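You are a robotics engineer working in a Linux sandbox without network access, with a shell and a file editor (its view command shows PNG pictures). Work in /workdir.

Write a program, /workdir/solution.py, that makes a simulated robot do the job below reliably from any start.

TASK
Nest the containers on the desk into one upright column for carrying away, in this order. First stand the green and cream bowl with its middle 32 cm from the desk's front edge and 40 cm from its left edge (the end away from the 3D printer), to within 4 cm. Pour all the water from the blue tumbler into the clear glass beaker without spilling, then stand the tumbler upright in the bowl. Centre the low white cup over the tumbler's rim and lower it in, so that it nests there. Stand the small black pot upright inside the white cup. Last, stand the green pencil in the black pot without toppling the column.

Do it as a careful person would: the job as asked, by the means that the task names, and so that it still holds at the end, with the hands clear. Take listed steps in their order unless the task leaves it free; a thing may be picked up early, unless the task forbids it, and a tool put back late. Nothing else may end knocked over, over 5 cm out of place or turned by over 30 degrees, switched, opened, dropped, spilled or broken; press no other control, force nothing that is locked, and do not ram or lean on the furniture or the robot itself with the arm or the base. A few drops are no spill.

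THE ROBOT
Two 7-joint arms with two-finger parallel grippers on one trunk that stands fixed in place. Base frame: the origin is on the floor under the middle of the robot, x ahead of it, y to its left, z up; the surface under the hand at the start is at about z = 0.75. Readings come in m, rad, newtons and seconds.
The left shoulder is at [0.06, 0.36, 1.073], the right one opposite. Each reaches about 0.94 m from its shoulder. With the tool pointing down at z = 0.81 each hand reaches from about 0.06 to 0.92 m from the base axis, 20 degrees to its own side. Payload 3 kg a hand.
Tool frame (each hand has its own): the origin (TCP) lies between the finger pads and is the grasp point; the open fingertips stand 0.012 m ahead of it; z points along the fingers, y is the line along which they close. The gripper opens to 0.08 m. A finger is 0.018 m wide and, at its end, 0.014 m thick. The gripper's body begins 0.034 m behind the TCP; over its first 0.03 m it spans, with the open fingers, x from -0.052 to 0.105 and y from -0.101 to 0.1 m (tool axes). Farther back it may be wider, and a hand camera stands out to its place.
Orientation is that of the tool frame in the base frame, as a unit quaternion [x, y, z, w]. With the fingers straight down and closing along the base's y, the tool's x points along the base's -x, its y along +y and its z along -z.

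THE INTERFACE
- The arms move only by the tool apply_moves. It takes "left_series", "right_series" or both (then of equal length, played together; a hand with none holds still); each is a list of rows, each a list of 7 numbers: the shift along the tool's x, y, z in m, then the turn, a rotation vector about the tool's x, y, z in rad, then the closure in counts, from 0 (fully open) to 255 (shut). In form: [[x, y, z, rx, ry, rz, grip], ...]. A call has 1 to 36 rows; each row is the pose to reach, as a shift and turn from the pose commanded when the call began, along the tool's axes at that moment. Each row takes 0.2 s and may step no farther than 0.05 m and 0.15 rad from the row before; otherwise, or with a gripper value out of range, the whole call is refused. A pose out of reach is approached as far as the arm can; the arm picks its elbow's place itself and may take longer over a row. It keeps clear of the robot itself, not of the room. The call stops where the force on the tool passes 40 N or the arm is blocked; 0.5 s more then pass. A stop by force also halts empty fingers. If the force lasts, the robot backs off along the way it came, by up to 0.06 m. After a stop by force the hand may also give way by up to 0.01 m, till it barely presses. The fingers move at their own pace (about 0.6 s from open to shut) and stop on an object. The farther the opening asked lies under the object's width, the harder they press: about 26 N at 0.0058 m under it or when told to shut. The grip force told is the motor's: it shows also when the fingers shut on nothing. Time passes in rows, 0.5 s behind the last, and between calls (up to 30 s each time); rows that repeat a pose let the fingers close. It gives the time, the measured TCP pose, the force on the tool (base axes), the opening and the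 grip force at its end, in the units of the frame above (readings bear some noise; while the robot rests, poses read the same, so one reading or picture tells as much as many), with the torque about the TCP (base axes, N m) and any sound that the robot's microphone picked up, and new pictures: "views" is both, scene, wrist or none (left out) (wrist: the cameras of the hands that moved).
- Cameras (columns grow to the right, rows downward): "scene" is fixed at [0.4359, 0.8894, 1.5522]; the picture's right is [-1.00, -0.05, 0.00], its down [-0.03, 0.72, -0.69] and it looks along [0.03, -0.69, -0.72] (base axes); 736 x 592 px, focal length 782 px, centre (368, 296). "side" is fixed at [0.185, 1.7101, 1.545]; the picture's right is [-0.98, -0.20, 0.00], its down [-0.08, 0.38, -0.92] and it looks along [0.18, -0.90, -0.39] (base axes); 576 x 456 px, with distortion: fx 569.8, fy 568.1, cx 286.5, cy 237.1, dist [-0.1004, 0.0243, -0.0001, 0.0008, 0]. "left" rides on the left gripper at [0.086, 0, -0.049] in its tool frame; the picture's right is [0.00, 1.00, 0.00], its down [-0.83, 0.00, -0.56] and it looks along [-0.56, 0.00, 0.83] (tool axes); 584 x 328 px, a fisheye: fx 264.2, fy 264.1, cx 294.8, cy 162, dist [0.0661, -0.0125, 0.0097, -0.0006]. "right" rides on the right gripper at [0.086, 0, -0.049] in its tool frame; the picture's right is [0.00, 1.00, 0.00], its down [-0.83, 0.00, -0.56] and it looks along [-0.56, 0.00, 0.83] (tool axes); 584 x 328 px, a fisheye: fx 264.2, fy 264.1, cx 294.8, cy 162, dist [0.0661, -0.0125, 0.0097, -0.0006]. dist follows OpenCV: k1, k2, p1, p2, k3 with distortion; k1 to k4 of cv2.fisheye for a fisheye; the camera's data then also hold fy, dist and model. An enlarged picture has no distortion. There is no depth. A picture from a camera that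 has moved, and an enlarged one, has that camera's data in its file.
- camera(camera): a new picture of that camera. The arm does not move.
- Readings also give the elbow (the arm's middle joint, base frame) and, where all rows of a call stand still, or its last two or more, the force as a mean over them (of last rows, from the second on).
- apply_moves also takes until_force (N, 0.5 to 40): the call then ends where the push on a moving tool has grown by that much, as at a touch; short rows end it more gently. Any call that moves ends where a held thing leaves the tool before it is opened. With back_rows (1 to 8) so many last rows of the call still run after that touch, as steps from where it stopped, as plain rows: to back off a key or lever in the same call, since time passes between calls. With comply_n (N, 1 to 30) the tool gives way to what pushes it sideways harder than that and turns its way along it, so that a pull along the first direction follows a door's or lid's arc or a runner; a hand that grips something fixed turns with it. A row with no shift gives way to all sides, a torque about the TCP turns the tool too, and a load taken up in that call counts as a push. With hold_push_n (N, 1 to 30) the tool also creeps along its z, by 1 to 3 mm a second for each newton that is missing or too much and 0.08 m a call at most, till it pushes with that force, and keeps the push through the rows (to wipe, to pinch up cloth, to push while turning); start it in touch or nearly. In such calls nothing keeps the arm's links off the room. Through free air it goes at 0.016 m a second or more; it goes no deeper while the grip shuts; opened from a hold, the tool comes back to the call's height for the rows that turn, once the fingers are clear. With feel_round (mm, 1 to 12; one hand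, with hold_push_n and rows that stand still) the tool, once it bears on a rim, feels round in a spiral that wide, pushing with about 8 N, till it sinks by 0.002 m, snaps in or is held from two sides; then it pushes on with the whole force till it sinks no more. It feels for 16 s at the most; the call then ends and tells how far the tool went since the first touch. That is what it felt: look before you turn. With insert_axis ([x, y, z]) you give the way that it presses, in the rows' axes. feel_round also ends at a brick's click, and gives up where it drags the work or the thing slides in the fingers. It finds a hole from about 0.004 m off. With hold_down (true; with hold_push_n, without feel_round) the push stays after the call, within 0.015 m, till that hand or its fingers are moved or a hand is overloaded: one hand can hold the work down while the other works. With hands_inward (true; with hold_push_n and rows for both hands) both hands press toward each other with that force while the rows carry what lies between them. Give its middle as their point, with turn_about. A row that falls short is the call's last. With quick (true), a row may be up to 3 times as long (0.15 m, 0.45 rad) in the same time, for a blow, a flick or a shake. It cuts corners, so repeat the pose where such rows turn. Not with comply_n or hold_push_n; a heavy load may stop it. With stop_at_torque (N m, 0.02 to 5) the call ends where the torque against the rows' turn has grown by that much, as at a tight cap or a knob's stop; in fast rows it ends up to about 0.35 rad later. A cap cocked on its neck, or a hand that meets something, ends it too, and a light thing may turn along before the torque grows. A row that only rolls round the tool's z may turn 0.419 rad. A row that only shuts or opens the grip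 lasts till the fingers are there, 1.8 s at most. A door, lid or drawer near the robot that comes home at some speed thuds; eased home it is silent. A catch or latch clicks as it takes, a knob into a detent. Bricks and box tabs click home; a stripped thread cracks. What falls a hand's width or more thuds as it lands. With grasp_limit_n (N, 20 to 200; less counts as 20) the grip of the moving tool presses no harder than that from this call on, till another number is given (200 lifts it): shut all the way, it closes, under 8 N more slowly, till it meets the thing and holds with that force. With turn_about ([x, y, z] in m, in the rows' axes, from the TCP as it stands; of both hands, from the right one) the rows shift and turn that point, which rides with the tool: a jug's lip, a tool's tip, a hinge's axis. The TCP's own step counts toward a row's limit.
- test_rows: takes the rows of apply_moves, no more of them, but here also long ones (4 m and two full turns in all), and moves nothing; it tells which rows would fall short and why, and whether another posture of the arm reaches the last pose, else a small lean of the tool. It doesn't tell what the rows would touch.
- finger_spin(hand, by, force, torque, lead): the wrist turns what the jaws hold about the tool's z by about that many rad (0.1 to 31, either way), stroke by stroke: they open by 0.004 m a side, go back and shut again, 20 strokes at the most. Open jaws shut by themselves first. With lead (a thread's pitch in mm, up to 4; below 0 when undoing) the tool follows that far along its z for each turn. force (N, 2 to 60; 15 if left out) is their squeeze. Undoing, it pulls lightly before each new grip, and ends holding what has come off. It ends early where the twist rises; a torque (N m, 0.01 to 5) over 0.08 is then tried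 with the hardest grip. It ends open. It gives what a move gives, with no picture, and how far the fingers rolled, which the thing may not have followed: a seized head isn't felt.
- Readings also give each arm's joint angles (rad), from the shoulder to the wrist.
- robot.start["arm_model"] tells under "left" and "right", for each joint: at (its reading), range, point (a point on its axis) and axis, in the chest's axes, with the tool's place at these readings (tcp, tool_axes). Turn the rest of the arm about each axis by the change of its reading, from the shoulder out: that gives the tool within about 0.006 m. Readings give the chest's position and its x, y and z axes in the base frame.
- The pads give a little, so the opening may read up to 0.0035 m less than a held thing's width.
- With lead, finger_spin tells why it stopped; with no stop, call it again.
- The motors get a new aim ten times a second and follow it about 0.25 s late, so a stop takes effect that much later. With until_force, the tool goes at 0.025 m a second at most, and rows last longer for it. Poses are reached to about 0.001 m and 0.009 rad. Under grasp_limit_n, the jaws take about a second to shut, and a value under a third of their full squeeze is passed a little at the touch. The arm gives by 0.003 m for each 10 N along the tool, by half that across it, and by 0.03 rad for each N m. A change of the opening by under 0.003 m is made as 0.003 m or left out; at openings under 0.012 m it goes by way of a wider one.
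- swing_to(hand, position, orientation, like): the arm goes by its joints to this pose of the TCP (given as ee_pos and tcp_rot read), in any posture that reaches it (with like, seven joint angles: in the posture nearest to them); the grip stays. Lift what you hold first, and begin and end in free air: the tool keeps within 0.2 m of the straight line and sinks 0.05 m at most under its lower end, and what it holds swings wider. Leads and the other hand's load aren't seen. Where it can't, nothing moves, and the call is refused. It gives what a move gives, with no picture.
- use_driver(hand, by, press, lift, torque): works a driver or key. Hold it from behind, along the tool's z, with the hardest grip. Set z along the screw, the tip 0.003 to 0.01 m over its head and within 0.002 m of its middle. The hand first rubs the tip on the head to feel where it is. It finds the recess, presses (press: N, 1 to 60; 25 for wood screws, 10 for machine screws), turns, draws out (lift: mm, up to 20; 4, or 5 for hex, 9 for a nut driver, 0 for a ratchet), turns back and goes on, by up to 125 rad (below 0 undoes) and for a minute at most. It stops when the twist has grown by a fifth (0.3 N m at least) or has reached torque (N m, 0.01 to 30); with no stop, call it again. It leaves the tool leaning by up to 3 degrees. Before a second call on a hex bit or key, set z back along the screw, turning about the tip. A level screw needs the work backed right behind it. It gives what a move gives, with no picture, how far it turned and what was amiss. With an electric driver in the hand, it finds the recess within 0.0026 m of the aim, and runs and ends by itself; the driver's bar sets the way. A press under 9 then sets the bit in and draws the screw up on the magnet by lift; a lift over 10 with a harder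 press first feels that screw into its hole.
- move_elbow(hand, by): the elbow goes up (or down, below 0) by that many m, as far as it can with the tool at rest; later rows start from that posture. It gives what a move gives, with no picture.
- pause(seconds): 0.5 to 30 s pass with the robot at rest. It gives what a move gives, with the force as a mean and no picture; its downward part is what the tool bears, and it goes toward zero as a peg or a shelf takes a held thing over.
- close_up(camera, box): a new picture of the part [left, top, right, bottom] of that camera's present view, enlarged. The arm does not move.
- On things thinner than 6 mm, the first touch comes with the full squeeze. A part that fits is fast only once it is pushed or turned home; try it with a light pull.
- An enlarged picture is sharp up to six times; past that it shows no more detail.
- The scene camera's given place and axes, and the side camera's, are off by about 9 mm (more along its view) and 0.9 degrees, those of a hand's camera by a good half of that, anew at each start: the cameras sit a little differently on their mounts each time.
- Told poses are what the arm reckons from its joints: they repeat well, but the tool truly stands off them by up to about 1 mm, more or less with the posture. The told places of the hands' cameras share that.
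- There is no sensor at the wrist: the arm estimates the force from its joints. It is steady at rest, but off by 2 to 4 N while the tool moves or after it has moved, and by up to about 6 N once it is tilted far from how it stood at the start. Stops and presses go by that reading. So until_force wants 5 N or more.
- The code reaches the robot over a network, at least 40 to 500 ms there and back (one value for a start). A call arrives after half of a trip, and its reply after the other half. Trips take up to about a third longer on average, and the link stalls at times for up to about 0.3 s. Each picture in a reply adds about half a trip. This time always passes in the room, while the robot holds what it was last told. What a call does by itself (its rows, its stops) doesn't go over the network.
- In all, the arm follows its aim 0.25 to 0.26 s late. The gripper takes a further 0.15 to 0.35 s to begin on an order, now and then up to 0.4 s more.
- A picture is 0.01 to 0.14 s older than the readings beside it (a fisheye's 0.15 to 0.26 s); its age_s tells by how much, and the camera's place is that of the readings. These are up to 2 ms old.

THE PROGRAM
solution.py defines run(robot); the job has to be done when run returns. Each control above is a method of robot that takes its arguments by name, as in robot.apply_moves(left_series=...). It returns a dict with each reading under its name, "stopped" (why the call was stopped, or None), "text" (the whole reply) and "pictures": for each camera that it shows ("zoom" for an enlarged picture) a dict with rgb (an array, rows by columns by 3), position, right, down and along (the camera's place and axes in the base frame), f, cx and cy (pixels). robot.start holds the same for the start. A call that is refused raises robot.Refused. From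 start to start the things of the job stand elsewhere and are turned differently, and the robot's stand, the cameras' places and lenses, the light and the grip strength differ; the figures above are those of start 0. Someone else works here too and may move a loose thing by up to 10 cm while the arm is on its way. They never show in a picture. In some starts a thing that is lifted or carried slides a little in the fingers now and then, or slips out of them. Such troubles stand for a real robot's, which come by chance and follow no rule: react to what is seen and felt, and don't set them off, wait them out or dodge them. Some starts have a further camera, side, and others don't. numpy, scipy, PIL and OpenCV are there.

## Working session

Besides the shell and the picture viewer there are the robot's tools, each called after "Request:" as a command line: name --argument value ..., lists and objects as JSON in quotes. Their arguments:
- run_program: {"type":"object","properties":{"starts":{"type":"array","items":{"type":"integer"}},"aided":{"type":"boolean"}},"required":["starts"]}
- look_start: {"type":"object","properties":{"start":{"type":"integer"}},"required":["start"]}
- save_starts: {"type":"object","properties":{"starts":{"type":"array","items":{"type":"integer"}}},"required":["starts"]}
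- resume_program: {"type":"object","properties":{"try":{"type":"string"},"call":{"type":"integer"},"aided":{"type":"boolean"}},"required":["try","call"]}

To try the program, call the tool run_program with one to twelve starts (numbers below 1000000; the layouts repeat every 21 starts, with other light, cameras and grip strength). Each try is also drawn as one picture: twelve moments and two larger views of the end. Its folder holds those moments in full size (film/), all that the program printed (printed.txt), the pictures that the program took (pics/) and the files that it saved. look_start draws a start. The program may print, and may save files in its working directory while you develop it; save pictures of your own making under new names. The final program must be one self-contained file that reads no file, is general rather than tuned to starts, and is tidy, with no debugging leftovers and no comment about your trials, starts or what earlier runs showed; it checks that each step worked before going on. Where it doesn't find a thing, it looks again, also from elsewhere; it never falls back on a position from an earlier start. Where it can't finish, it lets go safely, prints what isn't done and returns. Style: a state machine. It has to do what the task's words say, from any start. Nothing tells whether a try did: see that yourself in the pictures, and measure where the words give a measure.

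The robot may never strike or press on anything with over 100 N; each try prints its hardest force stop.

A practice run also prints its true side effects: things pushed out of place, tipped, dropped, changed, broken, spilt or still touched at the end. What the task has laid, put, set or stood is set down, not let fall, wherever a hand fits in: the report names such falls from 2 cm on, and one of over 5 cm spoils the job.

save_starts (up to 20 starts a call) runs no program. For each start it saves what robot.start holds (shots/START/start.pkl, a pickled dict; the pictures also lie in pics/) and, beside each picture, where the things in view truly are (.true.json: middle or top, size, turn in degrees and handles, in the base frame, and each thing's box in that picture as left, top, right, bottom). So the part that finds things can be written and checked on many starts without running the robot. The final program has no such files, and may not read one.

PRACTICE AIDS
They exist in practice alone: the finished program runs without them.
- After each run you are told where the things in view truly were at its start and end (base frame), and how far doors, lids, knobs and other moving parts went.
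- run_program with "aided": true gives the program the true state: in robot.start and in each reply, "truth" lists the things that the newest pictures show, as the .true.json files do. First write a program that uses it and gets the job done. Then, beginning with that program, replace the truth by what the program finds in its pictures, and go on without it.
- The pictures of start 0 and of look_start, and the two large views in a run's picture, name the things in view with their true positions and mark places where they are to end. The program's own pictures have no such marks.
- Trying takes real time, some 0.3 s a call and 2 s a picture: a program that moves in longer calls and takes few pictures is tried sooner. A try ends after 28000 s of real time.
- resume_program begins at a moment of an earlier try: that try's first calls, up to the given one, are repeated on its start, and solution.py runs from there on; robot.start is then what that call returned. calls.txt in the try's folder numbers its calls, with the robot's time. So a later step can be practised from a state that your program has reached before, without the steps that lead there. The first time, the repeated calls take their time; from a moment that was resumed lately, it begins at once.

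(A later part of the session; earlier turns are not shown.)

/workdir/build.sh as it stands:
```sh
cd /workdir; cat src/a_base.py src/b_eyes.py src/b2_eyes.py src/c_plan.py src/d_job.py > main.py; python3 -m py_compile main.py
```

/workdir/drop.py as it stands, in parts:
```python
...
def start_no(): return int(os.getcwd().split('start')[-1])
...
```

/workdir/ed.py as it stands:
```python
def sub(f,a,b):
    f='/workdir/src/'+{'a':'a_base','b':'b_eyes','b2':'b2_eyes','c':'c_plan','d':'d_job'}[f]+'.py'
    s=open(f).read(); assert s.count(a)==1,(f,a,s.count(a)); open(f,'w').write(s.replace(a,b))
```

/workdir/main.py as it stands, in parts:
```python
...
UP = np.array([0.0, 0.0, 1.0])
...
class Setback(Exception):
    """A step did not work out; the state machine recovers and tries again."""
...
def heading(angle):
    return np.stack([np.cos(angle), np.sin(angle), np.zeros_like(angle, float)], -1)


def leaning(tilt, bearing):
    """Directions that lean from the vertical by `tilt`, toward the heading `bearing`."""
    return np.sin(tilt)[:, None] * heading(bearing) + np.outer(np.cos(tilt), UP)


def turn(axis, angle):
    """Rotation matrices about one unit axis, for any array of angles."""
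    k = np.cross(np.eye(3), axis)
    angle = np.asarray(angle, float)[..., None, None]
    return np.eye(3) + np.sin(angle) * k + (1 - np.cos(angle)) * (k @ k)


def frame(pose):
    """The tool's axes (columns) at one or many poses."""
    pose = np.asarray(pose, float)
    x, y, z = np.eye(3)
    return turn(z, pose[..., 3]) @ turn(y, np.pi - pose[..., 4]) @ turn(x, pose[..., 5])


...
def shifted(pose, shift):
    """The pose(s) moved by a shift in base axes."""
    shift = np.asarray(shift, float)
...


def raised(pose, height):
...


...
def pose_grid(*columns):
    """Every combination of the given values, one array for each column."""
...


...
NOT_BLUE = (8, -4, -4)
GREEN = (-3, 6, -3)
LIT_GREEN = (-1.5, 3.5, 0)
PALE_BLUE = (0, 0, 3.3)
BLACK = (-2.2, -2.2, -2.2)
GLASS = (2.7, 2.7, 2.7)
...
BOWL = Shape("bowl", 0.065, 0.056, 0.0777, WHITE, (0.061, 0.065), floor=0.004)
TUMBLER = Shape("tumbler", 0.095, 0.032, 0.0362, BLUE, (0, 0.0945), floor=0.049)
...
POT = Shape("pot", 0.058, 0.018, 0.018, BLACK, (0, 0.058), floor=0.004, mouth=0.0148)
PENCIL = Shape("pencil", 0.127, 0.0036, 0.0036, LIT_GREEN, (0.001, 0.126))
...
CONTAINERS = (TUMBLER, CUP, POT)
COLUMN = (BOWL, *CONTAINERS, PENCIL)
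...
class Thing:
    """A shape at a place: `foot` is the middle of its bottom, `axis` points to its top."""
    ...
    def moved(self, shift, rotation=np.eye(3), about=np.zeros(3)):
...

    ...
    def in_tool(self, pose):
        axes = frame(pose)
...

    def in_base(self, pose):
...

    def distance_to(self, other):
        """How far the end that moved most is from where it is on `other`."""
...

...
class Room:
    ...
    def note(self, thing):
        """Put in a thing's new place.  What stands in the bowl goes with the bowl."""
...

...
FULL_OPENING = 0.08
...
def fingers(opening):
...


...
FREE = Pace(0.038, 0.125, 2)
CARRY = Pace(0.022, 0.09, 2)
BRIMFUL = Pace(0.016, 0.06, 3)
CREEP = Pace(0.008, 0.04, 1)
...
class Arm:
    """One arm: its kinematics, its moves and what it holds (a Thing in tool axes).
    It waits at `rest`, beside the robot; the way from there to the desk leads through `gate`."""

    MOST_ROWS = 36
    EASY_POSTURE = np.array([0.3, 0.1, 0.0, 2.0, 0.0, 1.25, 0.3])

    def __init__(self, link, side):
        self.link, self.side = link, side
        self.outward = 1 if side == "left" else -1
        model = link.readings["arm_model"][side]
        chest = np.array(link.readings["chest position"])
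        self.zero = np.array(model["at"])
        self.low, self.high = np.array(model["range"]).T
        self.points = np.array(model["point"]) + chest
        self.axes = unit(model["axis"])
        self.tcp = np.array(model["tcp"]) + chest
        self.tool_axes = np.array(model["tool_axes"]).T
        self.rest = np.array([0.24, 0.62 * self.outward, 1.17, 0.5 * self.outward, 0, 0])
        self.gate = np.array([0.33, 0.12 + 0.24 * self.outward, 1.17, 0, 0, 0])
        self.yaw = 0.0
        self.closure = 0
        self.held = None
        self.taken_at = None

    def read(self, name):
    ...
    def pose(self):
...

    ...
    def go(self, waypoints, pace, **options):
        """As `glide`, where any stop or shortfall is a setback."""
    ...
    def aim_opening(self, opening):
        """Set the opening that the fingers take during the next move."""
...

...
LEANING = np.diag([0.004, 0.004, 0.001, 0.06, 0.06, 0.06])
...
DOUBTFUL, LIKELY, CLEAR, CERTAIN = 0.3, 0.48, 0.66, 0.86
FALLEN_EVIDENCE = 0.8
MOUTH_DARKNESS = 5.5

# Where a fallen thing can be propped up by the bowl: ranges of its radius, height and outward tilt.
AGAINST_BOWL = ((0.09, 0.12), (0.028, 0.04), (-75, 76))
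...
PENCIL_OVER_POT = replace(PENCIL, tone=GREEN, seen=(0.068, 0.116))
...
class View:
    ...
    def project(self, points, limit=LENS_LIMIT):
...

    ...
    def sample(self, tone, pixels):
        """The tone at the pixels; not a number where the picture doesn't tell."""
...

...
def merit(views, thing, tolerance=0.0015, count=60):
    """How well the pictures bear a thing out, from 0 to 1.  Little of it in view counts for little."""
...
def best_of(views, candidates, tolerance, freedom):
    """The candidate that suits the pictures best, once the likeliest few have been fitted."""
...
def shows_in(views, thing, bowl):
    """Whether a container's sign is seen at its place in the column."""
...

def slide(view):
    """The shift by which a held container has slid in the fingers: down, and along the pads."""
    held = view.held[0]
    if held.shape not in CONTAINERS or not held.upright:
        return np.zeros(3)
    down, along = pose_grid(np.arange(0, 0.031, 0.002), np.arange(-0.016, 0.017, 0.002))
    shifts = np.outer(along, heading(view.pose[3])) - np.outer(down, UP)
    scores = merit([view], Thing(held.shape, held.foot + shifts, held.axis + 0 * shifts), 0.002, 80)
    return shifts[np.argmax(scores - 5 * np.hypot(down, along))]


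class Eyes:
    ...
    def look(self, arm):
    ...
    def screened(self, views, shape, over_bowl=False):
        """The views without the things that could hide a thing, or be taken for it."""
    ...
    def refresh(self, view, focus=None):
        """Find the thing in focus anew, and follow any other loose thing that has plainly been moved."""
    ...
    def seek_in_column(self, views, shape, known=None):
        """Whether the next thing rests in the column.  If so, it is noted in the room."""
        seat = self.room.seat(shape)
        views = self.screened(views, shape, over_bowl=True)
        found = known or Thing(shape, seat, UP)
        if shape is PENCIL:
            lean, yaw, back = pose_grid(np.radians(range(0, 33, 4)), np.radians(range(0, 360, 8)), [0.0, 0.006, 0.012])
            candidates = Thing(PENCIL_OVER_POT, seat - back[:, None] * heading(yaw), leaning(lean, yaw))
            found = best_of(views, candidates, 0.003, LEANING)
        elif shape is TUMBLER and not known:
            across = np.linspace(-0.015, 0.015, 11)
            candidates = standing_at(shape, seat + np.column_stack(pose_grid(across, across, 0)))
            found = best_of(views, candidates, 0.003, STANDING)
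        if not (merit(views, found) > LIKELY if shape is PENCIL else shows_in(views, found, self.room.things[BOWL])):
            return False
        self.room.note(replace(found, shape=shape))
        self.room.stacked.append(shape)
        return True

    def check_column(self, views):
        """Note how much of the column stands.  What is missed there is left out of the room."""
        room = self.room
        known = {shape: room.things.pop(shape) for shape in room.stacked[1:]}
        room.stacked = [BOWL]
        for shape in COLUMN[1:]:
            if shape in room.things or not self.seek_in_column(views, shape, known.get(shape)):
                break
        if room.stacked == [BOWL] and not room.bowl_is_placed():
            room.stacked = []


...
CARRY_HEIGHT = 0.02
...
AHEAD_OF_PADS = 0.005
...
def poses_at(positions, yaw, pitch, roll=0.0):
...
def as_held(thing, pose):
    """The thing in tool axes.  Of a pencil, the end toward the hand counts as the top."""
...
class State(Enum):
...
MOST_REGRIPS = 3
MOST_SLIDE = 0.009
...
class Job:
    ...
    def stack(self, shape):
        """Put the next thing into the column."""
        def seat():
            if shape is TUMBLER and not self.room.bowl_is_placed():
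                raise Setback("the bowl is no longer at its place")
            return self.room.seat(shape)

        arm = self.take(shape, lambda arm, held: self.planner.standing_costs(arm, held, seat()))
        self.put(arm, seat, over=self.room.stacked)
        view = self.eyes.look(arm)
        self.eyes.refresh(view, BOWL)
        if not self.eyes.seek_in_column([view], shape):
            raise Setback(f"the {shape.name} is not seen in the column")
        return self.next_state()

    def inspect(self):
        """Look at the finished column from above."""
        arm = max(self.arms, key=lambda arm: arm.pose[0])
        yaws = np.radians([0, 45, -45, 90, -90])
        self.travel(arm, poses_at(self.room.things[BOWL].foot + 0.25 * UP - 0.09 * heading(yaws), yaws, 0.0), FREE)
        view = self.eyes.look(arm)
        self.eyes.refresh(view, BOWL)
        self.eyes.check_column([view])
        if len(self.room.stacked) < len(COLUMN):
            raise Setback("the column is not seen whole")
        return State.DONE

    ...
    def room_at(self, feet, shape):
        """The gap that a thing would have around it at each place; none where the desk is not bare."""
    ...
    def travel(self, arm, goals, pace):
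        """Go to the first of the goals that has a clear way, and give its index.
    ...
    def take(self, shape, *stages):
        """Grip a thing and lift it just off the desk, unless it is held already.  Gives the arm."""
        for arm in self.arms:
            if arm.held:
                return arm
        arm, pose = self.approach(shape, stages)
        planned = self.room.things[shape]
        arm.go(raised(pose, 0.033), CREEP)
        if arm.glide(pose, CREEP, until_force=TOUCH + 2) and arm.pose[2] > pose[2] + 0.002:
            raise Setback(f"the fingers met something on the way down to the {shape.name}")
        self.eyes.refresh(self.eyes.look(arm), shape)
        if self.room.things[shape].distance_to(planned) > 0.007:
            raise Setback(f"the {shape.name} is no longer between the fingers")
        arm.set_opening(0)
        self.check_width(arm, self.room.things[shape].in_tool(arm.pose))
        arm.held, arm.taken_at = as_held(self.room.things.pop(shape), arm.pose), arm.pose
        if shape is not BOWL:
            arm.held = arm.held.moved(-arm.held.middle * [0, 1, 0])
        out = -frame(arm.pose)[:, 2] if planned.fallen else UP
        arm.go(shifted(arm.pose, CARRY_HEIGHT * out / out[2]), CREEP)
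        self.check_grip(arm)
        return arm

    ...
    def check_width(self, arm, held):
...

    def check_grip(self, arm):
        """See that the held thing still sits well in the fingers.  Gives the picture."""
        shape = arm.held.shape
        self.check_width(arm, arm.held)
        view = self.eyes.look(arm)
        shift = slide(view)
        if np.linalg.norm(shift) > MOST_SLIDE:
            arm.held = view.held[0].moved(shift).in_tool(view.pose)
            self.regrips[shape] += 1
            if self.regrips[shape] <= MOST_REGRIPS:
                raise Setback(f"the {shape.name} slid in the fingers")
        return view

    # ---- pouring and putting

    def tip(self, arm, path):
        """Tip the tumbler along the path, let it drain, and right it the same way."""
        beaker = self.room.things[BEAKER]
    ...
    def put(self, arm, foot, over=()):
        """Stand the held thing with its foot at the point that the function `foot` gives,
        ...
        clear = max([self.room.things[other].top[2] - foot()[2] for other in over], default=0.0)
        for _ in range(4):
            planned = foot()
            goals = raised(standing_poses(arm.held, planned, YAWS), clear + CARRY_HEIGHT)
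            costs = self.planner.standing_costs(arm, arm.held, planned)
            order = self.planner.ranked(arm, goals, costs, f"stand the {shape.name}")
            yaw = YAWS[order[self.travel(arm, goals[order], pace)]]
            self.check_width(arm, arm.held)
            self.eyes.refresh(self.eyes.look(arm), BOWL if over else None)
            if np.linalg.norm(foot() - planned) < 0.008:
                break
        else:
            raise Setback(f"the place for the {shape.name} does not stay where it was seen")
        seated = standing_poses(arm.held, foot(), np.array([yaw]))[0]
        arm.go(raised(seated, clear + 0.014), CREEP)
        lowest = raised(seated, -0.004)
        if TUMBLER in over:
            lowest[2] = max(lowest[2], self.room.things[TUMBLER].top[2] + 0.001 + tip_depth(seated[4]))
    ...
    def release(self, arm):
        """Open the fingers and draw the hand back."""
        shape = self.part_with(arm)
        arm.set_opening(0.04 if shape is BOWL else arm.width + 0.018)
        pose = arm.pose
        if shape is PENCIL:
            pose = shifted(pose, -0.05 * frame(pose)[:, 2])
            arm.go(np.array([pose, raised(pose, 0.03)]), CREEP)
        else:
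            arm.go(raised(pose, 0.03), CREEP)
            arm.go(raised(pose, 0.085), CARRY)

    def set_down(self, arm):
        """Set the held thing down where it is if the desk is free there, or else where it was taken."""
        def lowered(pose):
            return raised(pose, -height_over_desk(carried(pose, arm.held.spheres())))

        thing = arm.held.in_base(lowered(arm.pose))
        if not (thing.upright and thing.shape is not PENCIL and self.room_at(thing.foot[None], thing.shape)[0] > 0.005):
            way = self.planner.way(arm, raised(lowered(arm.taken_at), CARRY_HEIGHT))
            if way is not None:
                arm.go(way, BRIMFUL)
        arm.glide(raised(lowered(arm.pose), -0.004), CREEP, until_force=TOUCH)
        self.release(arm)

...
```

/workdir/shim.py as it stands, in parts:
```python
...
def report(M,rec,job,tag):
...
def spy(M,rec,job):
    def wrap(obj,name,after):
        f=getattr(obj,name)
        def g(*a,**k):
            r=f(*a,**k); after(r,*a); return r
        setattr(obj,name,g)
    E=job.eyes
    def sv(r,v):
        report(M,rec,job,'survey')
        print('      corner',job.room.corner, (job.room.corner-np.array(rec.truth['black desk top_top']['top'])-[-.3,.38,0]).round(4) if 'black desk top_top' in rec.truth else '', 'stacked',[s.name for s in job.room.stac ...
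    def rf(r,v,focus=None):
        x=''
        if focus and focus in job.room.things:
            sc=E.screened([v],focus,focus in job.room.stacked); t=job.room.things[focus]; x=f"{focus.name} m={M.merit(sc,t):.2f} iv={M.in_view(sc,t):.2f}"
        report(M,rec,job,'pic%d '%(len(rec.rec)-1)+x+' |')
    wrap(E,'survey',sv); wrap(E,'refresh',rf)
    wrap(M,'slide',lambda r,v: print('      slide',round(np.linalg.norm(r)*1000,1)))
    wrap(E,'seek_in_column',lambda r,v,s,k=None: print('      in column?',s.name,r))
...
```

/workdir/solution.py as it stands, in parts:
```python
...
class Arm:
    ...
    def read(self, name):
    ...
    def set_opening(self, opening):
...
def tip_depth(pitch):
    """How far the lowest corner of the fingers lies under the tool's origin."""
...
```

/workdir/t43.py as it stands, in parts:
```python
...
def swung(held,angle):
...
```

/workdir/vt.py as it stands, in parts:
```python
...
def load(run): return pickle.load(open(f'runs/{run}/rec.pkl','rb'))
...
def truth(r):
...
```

View /workdir/o.png

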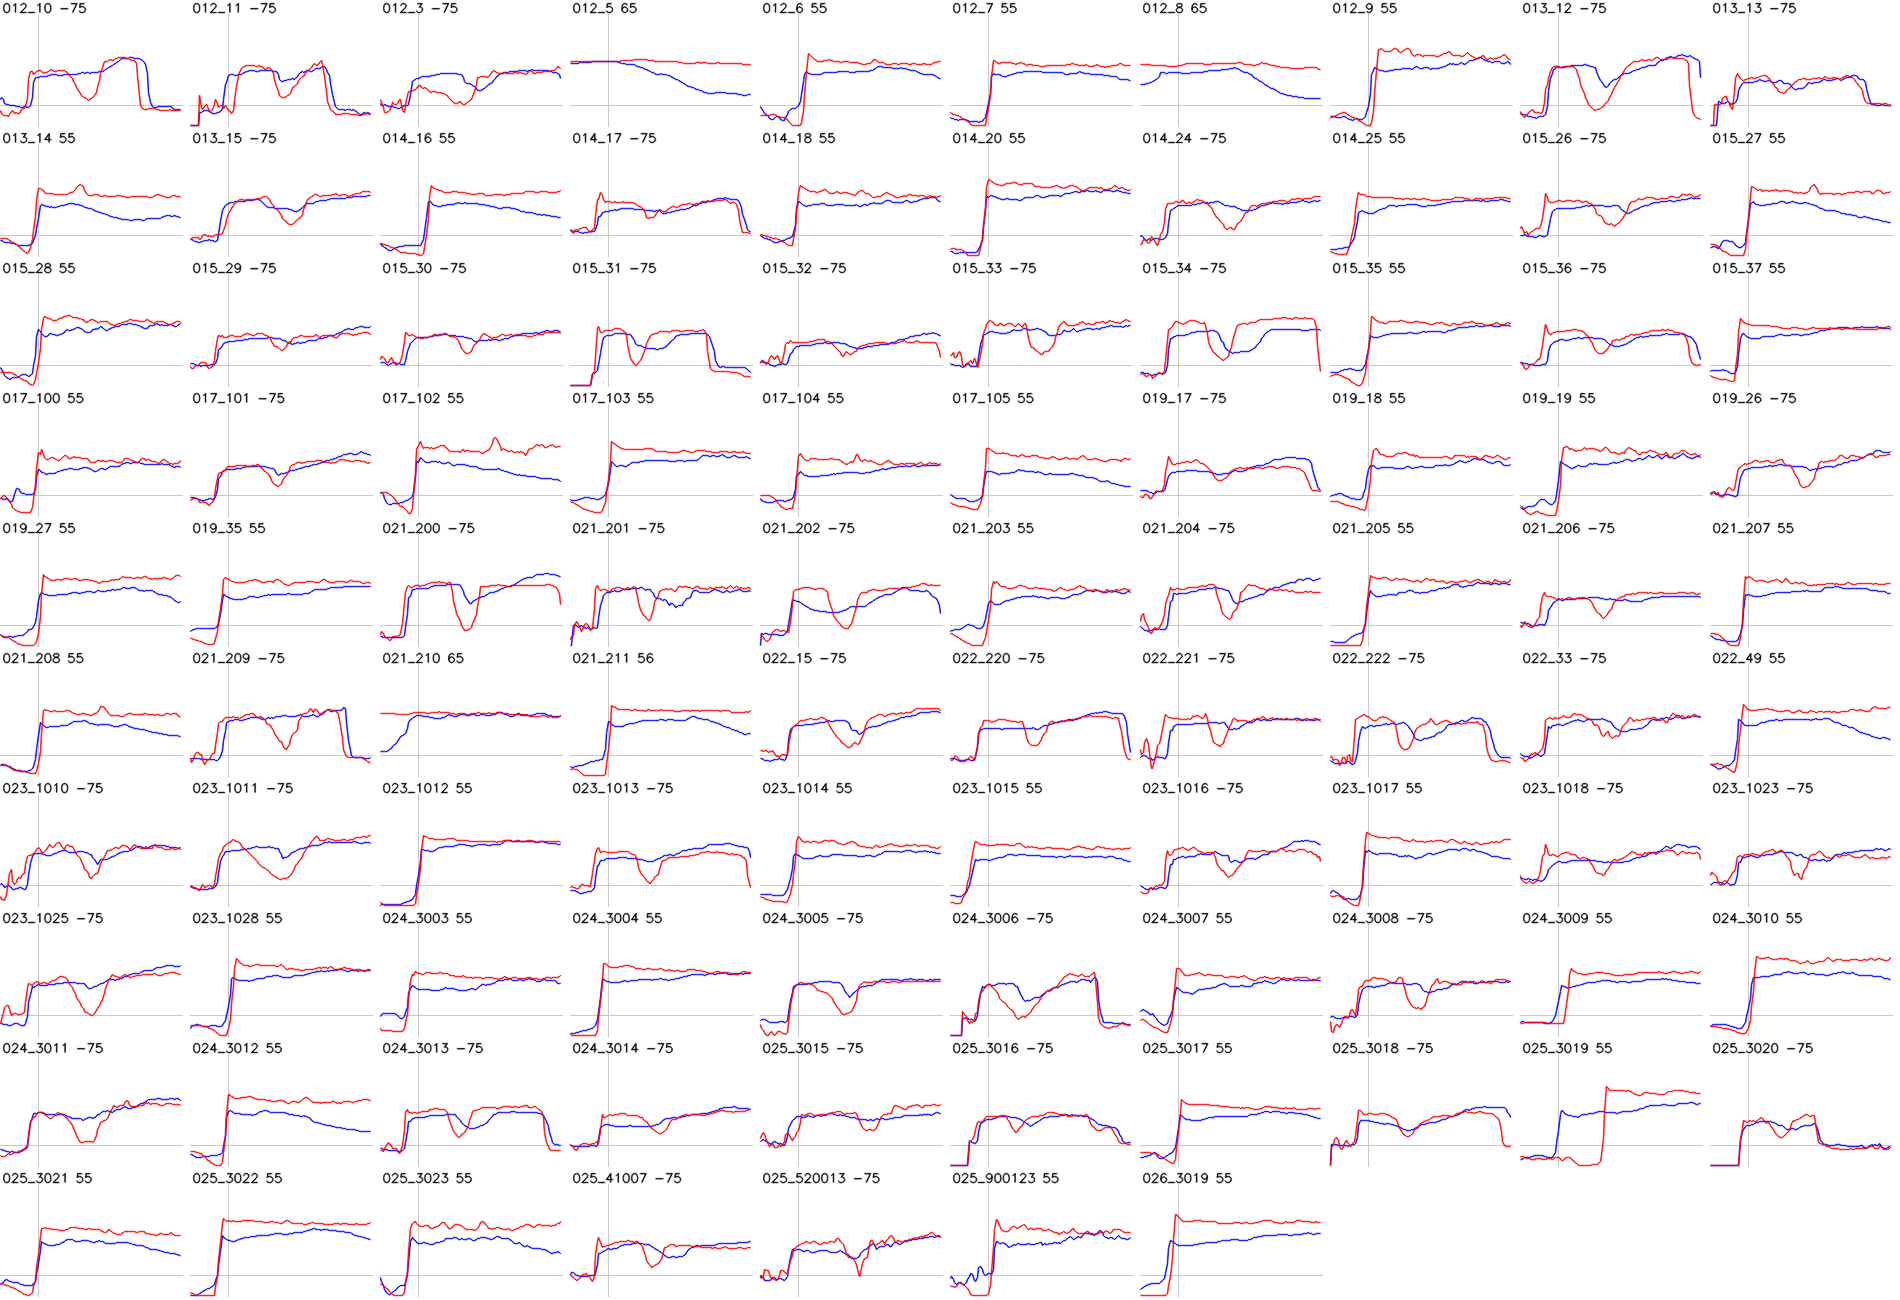

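```bash
cd /workdir; diff -rq src src_024; cat > e1.py <<'E'
from ed import sub
sub('a','''GREEN = (-3, 6, -3)
''','''GREEN = (-3, 6, -3)
GREEN_OVER_RED = (-4, 4, 0)
GREEN_OVER_BLUE = (0, 4, -4)
''')
sub('a','''        self.taken_at = None
''','''        self.as_taken = None
''')
sub('a','''    """One arm: its kinematics, its moves and what it holds (a Thing in tool axes).
''','''    """One arm: its kinematics, its moves, what it holds (a Thing in tool axes) and the view of that as taken.
''')
sub('b','''MOUTH_DARKNESS = 5.5
''','''MOUTH_DARKNESS = 5.5
BESIDE_POT = 0.021
''')
sub('b2','''def slide(view):
    """The shift by which a held container has slid in the fingers: down, and along the pads."""
    held = view.held[0]
    if held.shape not in CONTAINERS or not held.upright:
        return np.zeros(3)
''','''def as_slid(view):
    """A held container as it sits now: it may have slid down, and along the pads."""
    held = view.held[0]
    if held.shape not in CONTAINERS or not held.upright:
        return held
''')
sub('b2','''    return shifts[np.argmax(scores - 5 * np.hypot(down, along))]
''','''    return held.moved(shifts[np.argmax(scores - 5 * np.hypot(down, along))])


def paint_end(view):
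    """The pixel row at which the green paint ends toward the foot of the held pencil."""
    pencil = view.held[0]
    line = pencil.foot + np.outer(np.arange(-0.04, 0.07, 0.0003), pencil.axis)
    pixels = view.project(line + np.multiply.outer([-0.002, 0, 0.002], frame(view.pose)[:, 1])[:, None])
    green = np.minimum(view.sample(GREEN_OVER_RED, pixels), view.sample(GREEN_OVER_BLUE, pixels)).max(0)
    return pixels[1, np.argmin(np.nancumsum(np.clip(green, 0, 1.1) - 0.55)), 1]


def as_swung(view, as_taken):
    """The held pencil as it sits now.  One that was taken lying may have swung down about the pads."""
    pencil, taken, axes = view.held[0], as_taken.held[0], frame(view.pose)
    if taken.axis[2] > 0.5:
        return pencil
    angles = np.radians(np.arange(0, 40, 0.5)) * np.sign(pencil.axis @ axes[:, 0])
    swings = [pencil.moved(0, rotation, view.pose[:3] + AHEAD_OF_PADS * axes[:, 2])
              for rotation in turn(axes[:, 1], angles)]
    foot_row = as_taken.project(taken.foot)[1] + paint_end(view) - paint_end(as_taken)
    return min(swings, key=lambda swung: abs(view.project(swung.foot)[1] - foot_row))
''')
sub('b2','''        """Whether the next thing rests in the column.  If so, it is noted in the room."""
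        seat = self.room.seat(shape)
        views = self.screened(views, shape, over_bowl=True)
        found = known or Thing(shape, seat, UP)
        if shape is PENCIL:
            lean, yaw, back = pose_grid(np.radians(range(0, 33, 4)), np.radians(range(0, 360, 8)), [0.0, 0.006, 0.012])
            candidates = Thing(PENCIL_OVER_POT, seat - back[:, None] * heading(yaw), leaning(lean, yaw))
            found = best_of(views, candidates, 0.003, LEANING)
        elif shape is TUMBLER and not known:
''','''        """Whether the next container rests in the column.  If so, it is noted in the room."""
        seat = self.room.seat(shape)
        views = self.screened(views, shape, over_bowl=True)
        found = known or Thing(shape, seat, UP)
        if shape is TUMBLER and not known:
''')
sub('b2','''        if not (merit(views, found) > LIKELY if shape is PENCIL else shows_in(views, found, self.room.things[BOWL])):
            return False
        self.room.note(replace(found, shape=shape))
        self.room.stacked.append(shape)
        return True
''','''        if not shows_in(views, found, self.room.things[BOWL]):
            return False
        self.room.note(found)
        self.room.stacked.append(shape)
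        return True

    def seek_standing_pencil(self, views):
        """Note a pencil that sticks out of the cup.  It is part of the column if it passes through the pot's mouth."""
        views = self.screened(views, PENCIL, over_bowl=True)
        across = np.linspace(-0.021, 0.021, 7)
        x, y, lean, yaw = pose_grid(across, across, np.radians(range(0, 41, 4)), np.radians(range(0, 360, 10)))
        feet = self.room.seat(PENCIL) + np.column_stack([x, y, 0 * x])
        found = best_of(views, Thing(PENCIL_OVER_POT, feet, leaning(lean, yaw)), 0.003, LEANING)
        if merit(views, found) > LIKELY:
            self.room.note(replace(found, shape=PENCIL))
            to_mouth = self.room.things[POT].top - found.foot
            if np.linalg.norm(to_mouth - to_mouth[2] / found.axis[2] * found.axis) < BESIDE_POT:
                self.room.stacked.append(PENCIL)
''')
sub('b2','''        for shape in COLUMN[1:]:
            if shape in room.things or not self.seek_in_column(views, shape, known.get(shape)):
                break
''','''        for shape in CONTAINERS:
            if shape in room.things or not self.seek_in_column(views, shape, known.get(shape)):
                break
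        if POT in room.stacked and PENCIL not in room.things:
            self.seek_standing_pencil(views)
''')
sub('d','''        self.put(arm, seat, over=self.room.stacked)
        view = self.eyes.look(arm)
''','''        left = self.put(arm, seat, over=self.room.stacked)
        if shape is PENCIL:
            self.room.note(left)
            self.room.stacked.append(PENCIL)
            return State.INSPECT
        view = self.eyes.look(arm)
''')
sub('d','''        """Look at the finished column from above."""
        arm = max(self.arms, key=lambda arm: arm.pose[0])
        yaws = np.radians([0, 45, -45, 90, -90])
        self.travel(arm, poses_at(self.room.things[BOWL].foot + 0.25 * UP - 0.09 * heading(yaws), yaws, 0.0), FREE)
        view = self.eyes.look(arm)
        self.eyes.refresh(view, BOWL)
        self.eyes.check_column([view])
''','''        """Look at the finished column from two sides, which shows where the pencil went."""
        arm = max(self.arms, key=lambda arm: arm.pose[0])
        arm.aim_opening(FULL_OPENING)
        views = []
        for yaws in np.outer([1, -1], np.radians([50, 70, 30])) * np.copysign(1, arm.pose[3]):
            self.travel(arm, poses_at(self.room.things[BOWL].foot + 0.28 * UP - 0.05 * heading(yaws), yaws, 0.0), FREE)
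            views.append(self.eyes.look(arm))
            self.eyes.refresh(views[-1], BOWL)
        self.eyes.check_column(views)
''')
sub('d','''        arm.held, arm.taken_at = as_held(self.room.things.pop(shape), arm.pose), arm.pose
        if shape is not BOWL:
            arm.held = arm.held.moved(-arm.held.middle * [0, 1, 0])
        out = -frame(arm.pose)[:, 2] if planned.fallen else UP
        arm.go(shifted(arm.pose, CARRY_HEIGHT * out / out[2]), CREEP)
''','''        arm.held = as_held(self.room.things.pop(shape), arm.pose)
        if shape is not BOWL:
            arm.held = arm.held.moved(-arm.held.middle * [0, 1, 0])
        arm.as_taken = self.eyes.look(arm)
        out = -frame(arm.pose)[:, 2] if planned.fallen else UP
        lift = CARRY_HEIGHT + (POT.height if shape is PENCIL and planned.axis[2] > 0.5 else 0)
        arm.go(shifted(arm.pose, lift * out / out[2]), CREEP)
''')
sub('d','''    def check_grip(self, arm):
        """See that the held thing still sits well in the fingers.  Gives the picture."""
        shape = arm.held.shape
        self.check_width(arm, arm.held)
        view = self.eyes.look(arm)
        shift = slide(view)
        if np.linalg.norm(shift) > MOST_SLIDE:
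            arm.held = view.held[0].moved(shift).in_tool(view.pose)
            self.regrips[shape] += 1
            if self.regrips[shape] <= MOST_REGRIPS:
                raise Setback(f"the {shape.name} slid in the fingers")
        return view
''','''    def check_grip(self, arm):
        """See that the held thing still sits well in the fingers.  Gives the picture."""
        self.check_width(arm, arm.held)
        view = self.eyes.look(arm)
        seen = as_slid(view)
        if seen.distance_to(view.held[0]) > MOST_SLIDE:
            self.note_slip(arm, seen.in_tool(view.pose))
        return view

    def note_slip(self, arm, held):
        """Go by how the thing sits now.  If it has moved far, it is to be set down and taken afresh."""
        moved, arm.held = held.distance_to(arm.held), held
        if moved > MOST_SLIDE:
            self.regrips[held.shape] += 1
            if self.regrips[held.shape] <= MOST_REGRIPS:
                raise Setback(f"the {held.shape.name} slid in the fingers")
''')
sub('d','''            self.eyes.refresh(self.eyes.look(arm), BOWL if over else None)
''','''            view = self.eyes.look(arm)
            if shape is PENCIL:
                self.note_slip(arm, as_swung(view, arm.as_taken).in_tool(view.pose))
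            self.eyes.refresh(view, BOWL if over else None)
''')
sub('d','''            arm.go(np.array([pose, raised(pose, 0.03)]), CREEP)
        else:
            arm.go(raised(pose, 0.03), CREEP)
            arm.go(raised(pose, 0.085), CARRY)
''','''        arm.go(np.array([pose, raised(pose, 0.03)]), CREEP)
        arm.go(raised(pose, 0.085), CARRY)
''')
sub('d','''        thing = arm.held.in_base(lowered(arm.pose))
        if not (thing.upright and thing.shape is not PENCIL and self.room_at(thing.foot[None], thing.shape)[0] > 0.005):
            way = self.planner.way(arm, raised(lowered(arm.taken_at), CARRY_HEIGHT))
            if way is not None:
                arm.go(way, BRIMFUL)
''','''        thing, taken_at = arm.held.in_base(lowered(arm.pose)), arm.as_taken.pose
        if not (thing.upright and thing.shape is not PENCIL and self.room_at(thing.foot[None], thing.shape)[0] > 0.005):
            way = self.planner.way(arm, raised(lowered(taken_at), CARRY_HEIGHT))
            if way is not None:
                arm.go(way, BRIMFUL)
                if thing.shape is PENCIL:
                    arm.held = arm.as_taken.held[0].in_tool(taken_at)  # the desk turns it level again
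''')
E
python3 e1.py && sh build.sh && grep -n "AHEAD_OF_PADS\|taken_at\|slide(" main.py; cat > t44.py <<'E'
import pickle,numpy as np,main as M
R=pickle.load(open('pen.pkl','rb')); O=[]
for run,h,vs,tr in R:
    held=M.Thing(M.PENCIL,*h)
    for v in vs: v.held=[held.in_base(v.pose)]
    d=[M.as_swung(vs[2],ref).distance_to(vs[2].held[0])*1000 if ref.held[0].axis[2]<.5 else -1 for ref in vs[:2]]
    e=''
    if tr: 
        t=np.array(tr[2]['centre']); s=M.as_swung(vs[2],vs[0]); a=M.heading(vs[2].pose[3])
        e=f"midErr {(t-vs[2].held[0].middle)@a*1000:.1f} -> {(t-s.middle)@a*1000:.1f} tilt {tr[2]['tilt']}"
    O.append((round(d[0],1),round(d[1],1),run,round(np.degrees(vs[2].pose[4])),[round(float(M.paint_end(v)),1) for v in vs],e))
O.sort(reverse=True)
for o in O[:22]: print(*o)
print([o[:2] for o in O if o[3]==65])
E
python3 t44.py
```

```text
840:    swings = [pencil.moved(0, rotation, view.pose[:3] + AHEAD_OF_PADS * axes[:, 2])
1076:AHEAD_OF_PADS = 0.005
1124:    to_palm = PALM_CLEARANCE + AHEAD_OF_PADS - thing.shape.rim_radius * np.sin(off_axis)
1126:    pads = thing.top - np.outer(depth, thing.axis) + AHEAD_OF_PADS * leaning(lean, bearing_of(thing) + 0 * lean)
1756:        thing, taken_at = arm.held.in_base(lowered(arm.pose)), arm.as_taken.pose
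1758:            way = self.planner.way(arm, raised(lowered(taken_at), CARRY_HEIGHT))
1762:                    arm.held = arm.as_taken.held[0].in_tool(taken_at)  # the desk turns it level again
22.2 18.2 012_start3 -75 [305.9, 298.4, 268.6] midErr -1.9 -> 1.7 tilt 90
15.9 15.9 025_start3019 55 [71.1, 71.1, 90.4] 
5.6 4.8 012_start11 -75 [310.0, 308.8, 301.5] midErr -4.6 -> -2.9 tilt 93
4.1 2.0 025_start3015 -75 [295.8, 293.3, 289.8] 
3.2 2.4 024_start3009 55 [73.3, 73.9, 76.6] 
2.7 1.3 013_start15 -75 [294.9, 293.1, 289.4] midErr -2.6 -> -2.1 tilt 90
2.4 0.8 012_start9 55 [57.5, 59.4, 59.7] midErr 0.6 -> -0.1 tilt 90
1.6 0.8 026_start3019 55 [71.3, 71.6, 72.5] midErr 1.6 -> 1.2 tilt 90
1.6 0.8 023_start1028 55 [73.1, 73.1, 73.6] midErr -0.8 -> -1.3 tilt 90
1.6 0.8 021_start203 55 [75.6, 76.1, 76.9] midErr -0.9 -> -1.3 tilt 90
1.6 0.8 015_start28 55 [63.8, 64.5, 65.0] midErr 1.5 -> 1.1 tilt 90
0.8 1.6 012_start6 55 [48.7, 48.6, 49.0] midErr 0.6 -> 0.3 tilt 90
0.8 0.8 024_start3010 55 [69.7, 69.0, 70.3] 
0.8 0.8 023_start1014 55 [72.0, 72.8, 73.1] midErr -0.7 -> -0.9 tilt 90
0.8 0.8 021_start211 56 [58.7, 58.6, 58.0] midErr 0.1 -> -0.2 tilt 90
0.8 0.8 021_start208 55 [60.7, 60.2, 60.6] midErr 0.8 -> 0.6 tilt 90
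0.8 0.8 019_start27 55 [55.2, 55.2, 56.5] midErr 0.8 -> 0.5 tilt 90
0.8 0.8 019_start19 55 [52.5, 51.7, 51.8] midErr 0.3 -> 0.1 tilt 90
0.8 0.8 014_start18 55 [67.7, 67.8, 68.5] midErr 0.1 -> -0.1 tilt 90
0.8 0.8 014_start16 55 [60.1, 59.9, 60.0] midErr 0.2 -> -0.1 tilt 90
0.8 0.0 024_start3003 55 [52.9, 53.6, 53.6] 
0.8 0.0 023_start1012 55 [66.0, 66.2, 66.2] midErr -0.0 -> -0.3 tilt 90
[(np.float64(0.0), np.float64(0.0)), (np.float64(0.0), np.float64(0.0)), (np.float64(0.0), np.float64(0.0))]
```

```bash
cd /workdir; cat > e2.py <<'E'
from ed import sub
sub('b2','np.clip(green, 0, 1.1) - 0.55','np.clip(green, 0, 0.8) - 0.4')
sub('b2','''    swings = [pencil.moved(0, rotation, view.pose[:3] + AHEAD_OF_PADS * axes[:, 2])
              for rotation in turn(axes[:, 1], angles)]
    foot_row = as_taken.project(taken.foot)[1] + paint_end(view) - paint_end(as_taken)
    return min(swings, key=lambda swung: abs(view.project(swung.foot)[1] - foot_row))
''','''    swings = [pencil.moved(0, rotation, view.pose[:3]) for rotation in turn(axes[:, 1], angles)]
    row = as_taken.project(taken.foot + UNPAINTED * taken.axis)[1] + paint_end(view) - paint_end(as_taken)
    return min(swings, key=lambda swung: abs(view.project(swung.foot + UNPAINTED * swung.axis)[1] - row))
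''')
sub('b','''BESIDE_POT = 0.021
''','''UNPAINTED = 0.01
BESIDE_POT = 0.021
''')
E
python3 e2.py && sh build.sh && python3 t44.py | head -12
python3 - <<'E'
s=open('/workdir/shim.py').read()
s=s.replace("""    wrap(M,'slide',lambda r,v: print('      slide',round(np.linalg.norm(r)*1000,1)))""","""    wrap(M,'as_slid',lambda r,v: print('      slide',round(r.distance_to(v.held[0])*1000,1)))
    wrap(M,'as_swung',lambda r,v,t: print('      swung',round(r.distance_to(v.held[0])*1000,1),M.paint_end(t).round(1),M.paint_end(v).round(1)))
    def sp(r,v):
        t=job.room.things.get(M.PENCIL); x=''
        if t is not None:
            d=job.room.things[M.POT].top-t.foot; x=f"m={M.merit(E.screened(v,M.PENCIL,True),M.replace(t,shape=M.PENCIL_OVER_POT)):.2f} off={np.linalg.norm(d-d[2]/t.axis[2]*t.axis)*1000:.1f} lean={np.degrees(np.arccos(t.axis[2])):.0f} true tilt={rec.truth['pencil']['tilt']}"
        report(M,rec,job,f'standing pencil in={M.PENCIL in job.room.stacked} {x} |')
    wrap(E,'seek_standing_pencil',sp)""")
open('/workdir/shim.py','w').write(s)
E
cat >> drop.py <<'E'
def pencil(M,job,rec):
    """practice: start%1000 in 300-399: the fingers ease for a moment on the way, so that the pencil swings;
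    400-499: the first aim is 23 mm off the pot"""
    n=start_no(); st={'done':False}
    if 300<=n%1000<400:
        for arm in job.arms:
            def wrap(arm=arm,go=arm.go):
                def new_go(way,*a,**k):
                    way=np.atleast_2d(way)
                    if arm.held and arm.held.shape is M.PENCIL and len(way)>20 and not st['done']:
                        st['done']=True
                        # push the far end of the pencil against the desk to turn it the way it would swing, then lift
                        p=arm.pose; s=np.sign(p[4]); ang=np.radians([7,13,20][n%3]); print('      SWING',np.degrees(ang))
                        t=arm.as_taken.pose
                        q=t.copy(); q[4]+=s*ang*0
                        go(M.raised(t,0.0),M.CREEP)
                        arm.set_opening(0.02)
                        q=t.copy(); q[4]-=s*ang
                        q[:3]+=0.005*(M.frame(t)[:,2]-M.frame(q)[:,2]); q[2]=max(q[2],0.7507+M.tip_depth(q[4]))
                        go(q,M.CREEP); arm.set_opening(0)
                        go(M.raised(q,0.05),M.CREEP); go(M.raised(t,0.05),M.CREEP)
                        way=way.copy(); way[:,2]=np.maximum(way[:,2],t[2]+0.05)
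                    go(way,*a,**k)
                arm.go=new_go
            wrap()
    if 400<=n%1000<500:
        put=job.put
        def new_put(arm,foot,over=()):
            if arm.held.shape is M.PENCIL and not st['done']:
                st['done']=True; off=0.0235*M.heading(n*1.3); print('      MISAIM',off)
                left=put(arm,lambda: foot()+off,over); return left.moved(-off)
            return put(arm,foot,over)
        job.put=new_put
E
printf "import sys\nsys.path.insert(0,'/workdir')\nimport shim,drop\ndef run(robot):\n    shim.run(robot,drop.pencil)\n" > solution.py
```

```text
18.1 18.1 025_start3019 55 [71.1, 71.1, 90.4] 
5.7 6.5 012_start11 -75 [310.4, 310.6, 301.8] midErr -4.6 -> -2.9 tilt 93
3.5 2.1 025_start3015 -75 [296.2, 293.9, 291.1] 
2.5 1.7 024_start3009 55 [73.3, 73.9, 76.0] 
2.1 1.4 013_start15 -75 [295.1, 294.2, 290.1] midErr -2.6 -> -2.2 tilt 90
1.7 1.7 012_start6 55 [48.1, 48.6, 49.0] midErr 0.6 -> 0.0 tilt 90
1.7 0.0 012_start9 55 [57.5, 59.4, 59.1] midErr 0.6 -> 0.1 tilt 90
1.6 1.6 024_start3010 55 [69.0, 69.0, 70.3] 
1.6 1.6 015_start28 55 [63.8, 64.5, 65.0] midErr 1.5 -> 1.0 tilt 90
1.6 0.8 026_start3019 55 [70.6, 70.9, 71.7] midErr 1.6 -> 1.1 tilt 90
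1.6 0.8 023_start1028 55 [73.1, 73.1, 73.6] midErr -0.8 -> -1.3 tilt 90
1.6 0.8 019_start18 55 [70.1, 69.8, 70.1] midErr -0.3 -> -0.8 tilt 90
```

```bash
cd /workdir; sed -i 's/q\[4\]-=s\*ang$/q[4]+=s*ang/; s/\[7,13,20\]\[n%3\]/[5,9,13][n%3]/' drop.py; grep -n "s\*ang\|n%3" drop.py; python3 -c "
for n in list(range(300,322)): print(n,n%21,n%3,end=' | ')
print()
for n in list(range(400,421)): print(n,n%21,end=' | ')"
```

```text
104:                        p=arm.pose; s=np.sign(p[4]); ang=np.radians([5,9,13][n%3]); print('      SWING',np.degrees(ang))
106:                        q=t.copy(); q[4]+=s*ang*0
109:                        q=t.copy(); q[4]+=s*ang
300 6 0 | 301 7 1 | 302 8 2 | 303 9 0 | 304 10 1 | 305 11 2 | 306 12 0 | 307 13 1 | 308 14 2 | 309 15 0 | 310 16 1 | 311 17 2 | 312 18 0 | 313 19 1 | 314 20 2 | 315 0 0 | 316 1 1 | 317 2 2 | 318 3 0 | 319 4 1 | 320 5 2 | 321 6 0 | 
400 1 | 401 2 | 402 3 | 403 4 | 404 5 | 405 6 | 406 7 | 407 8 | 408 9 | 409 10 | 410 11 | 411 12 | 412 13 | 413 14 | 414 15 | 415 16 | 416 17 | 417 18 | 418 19 | 419 20 | 420 0 | 
```

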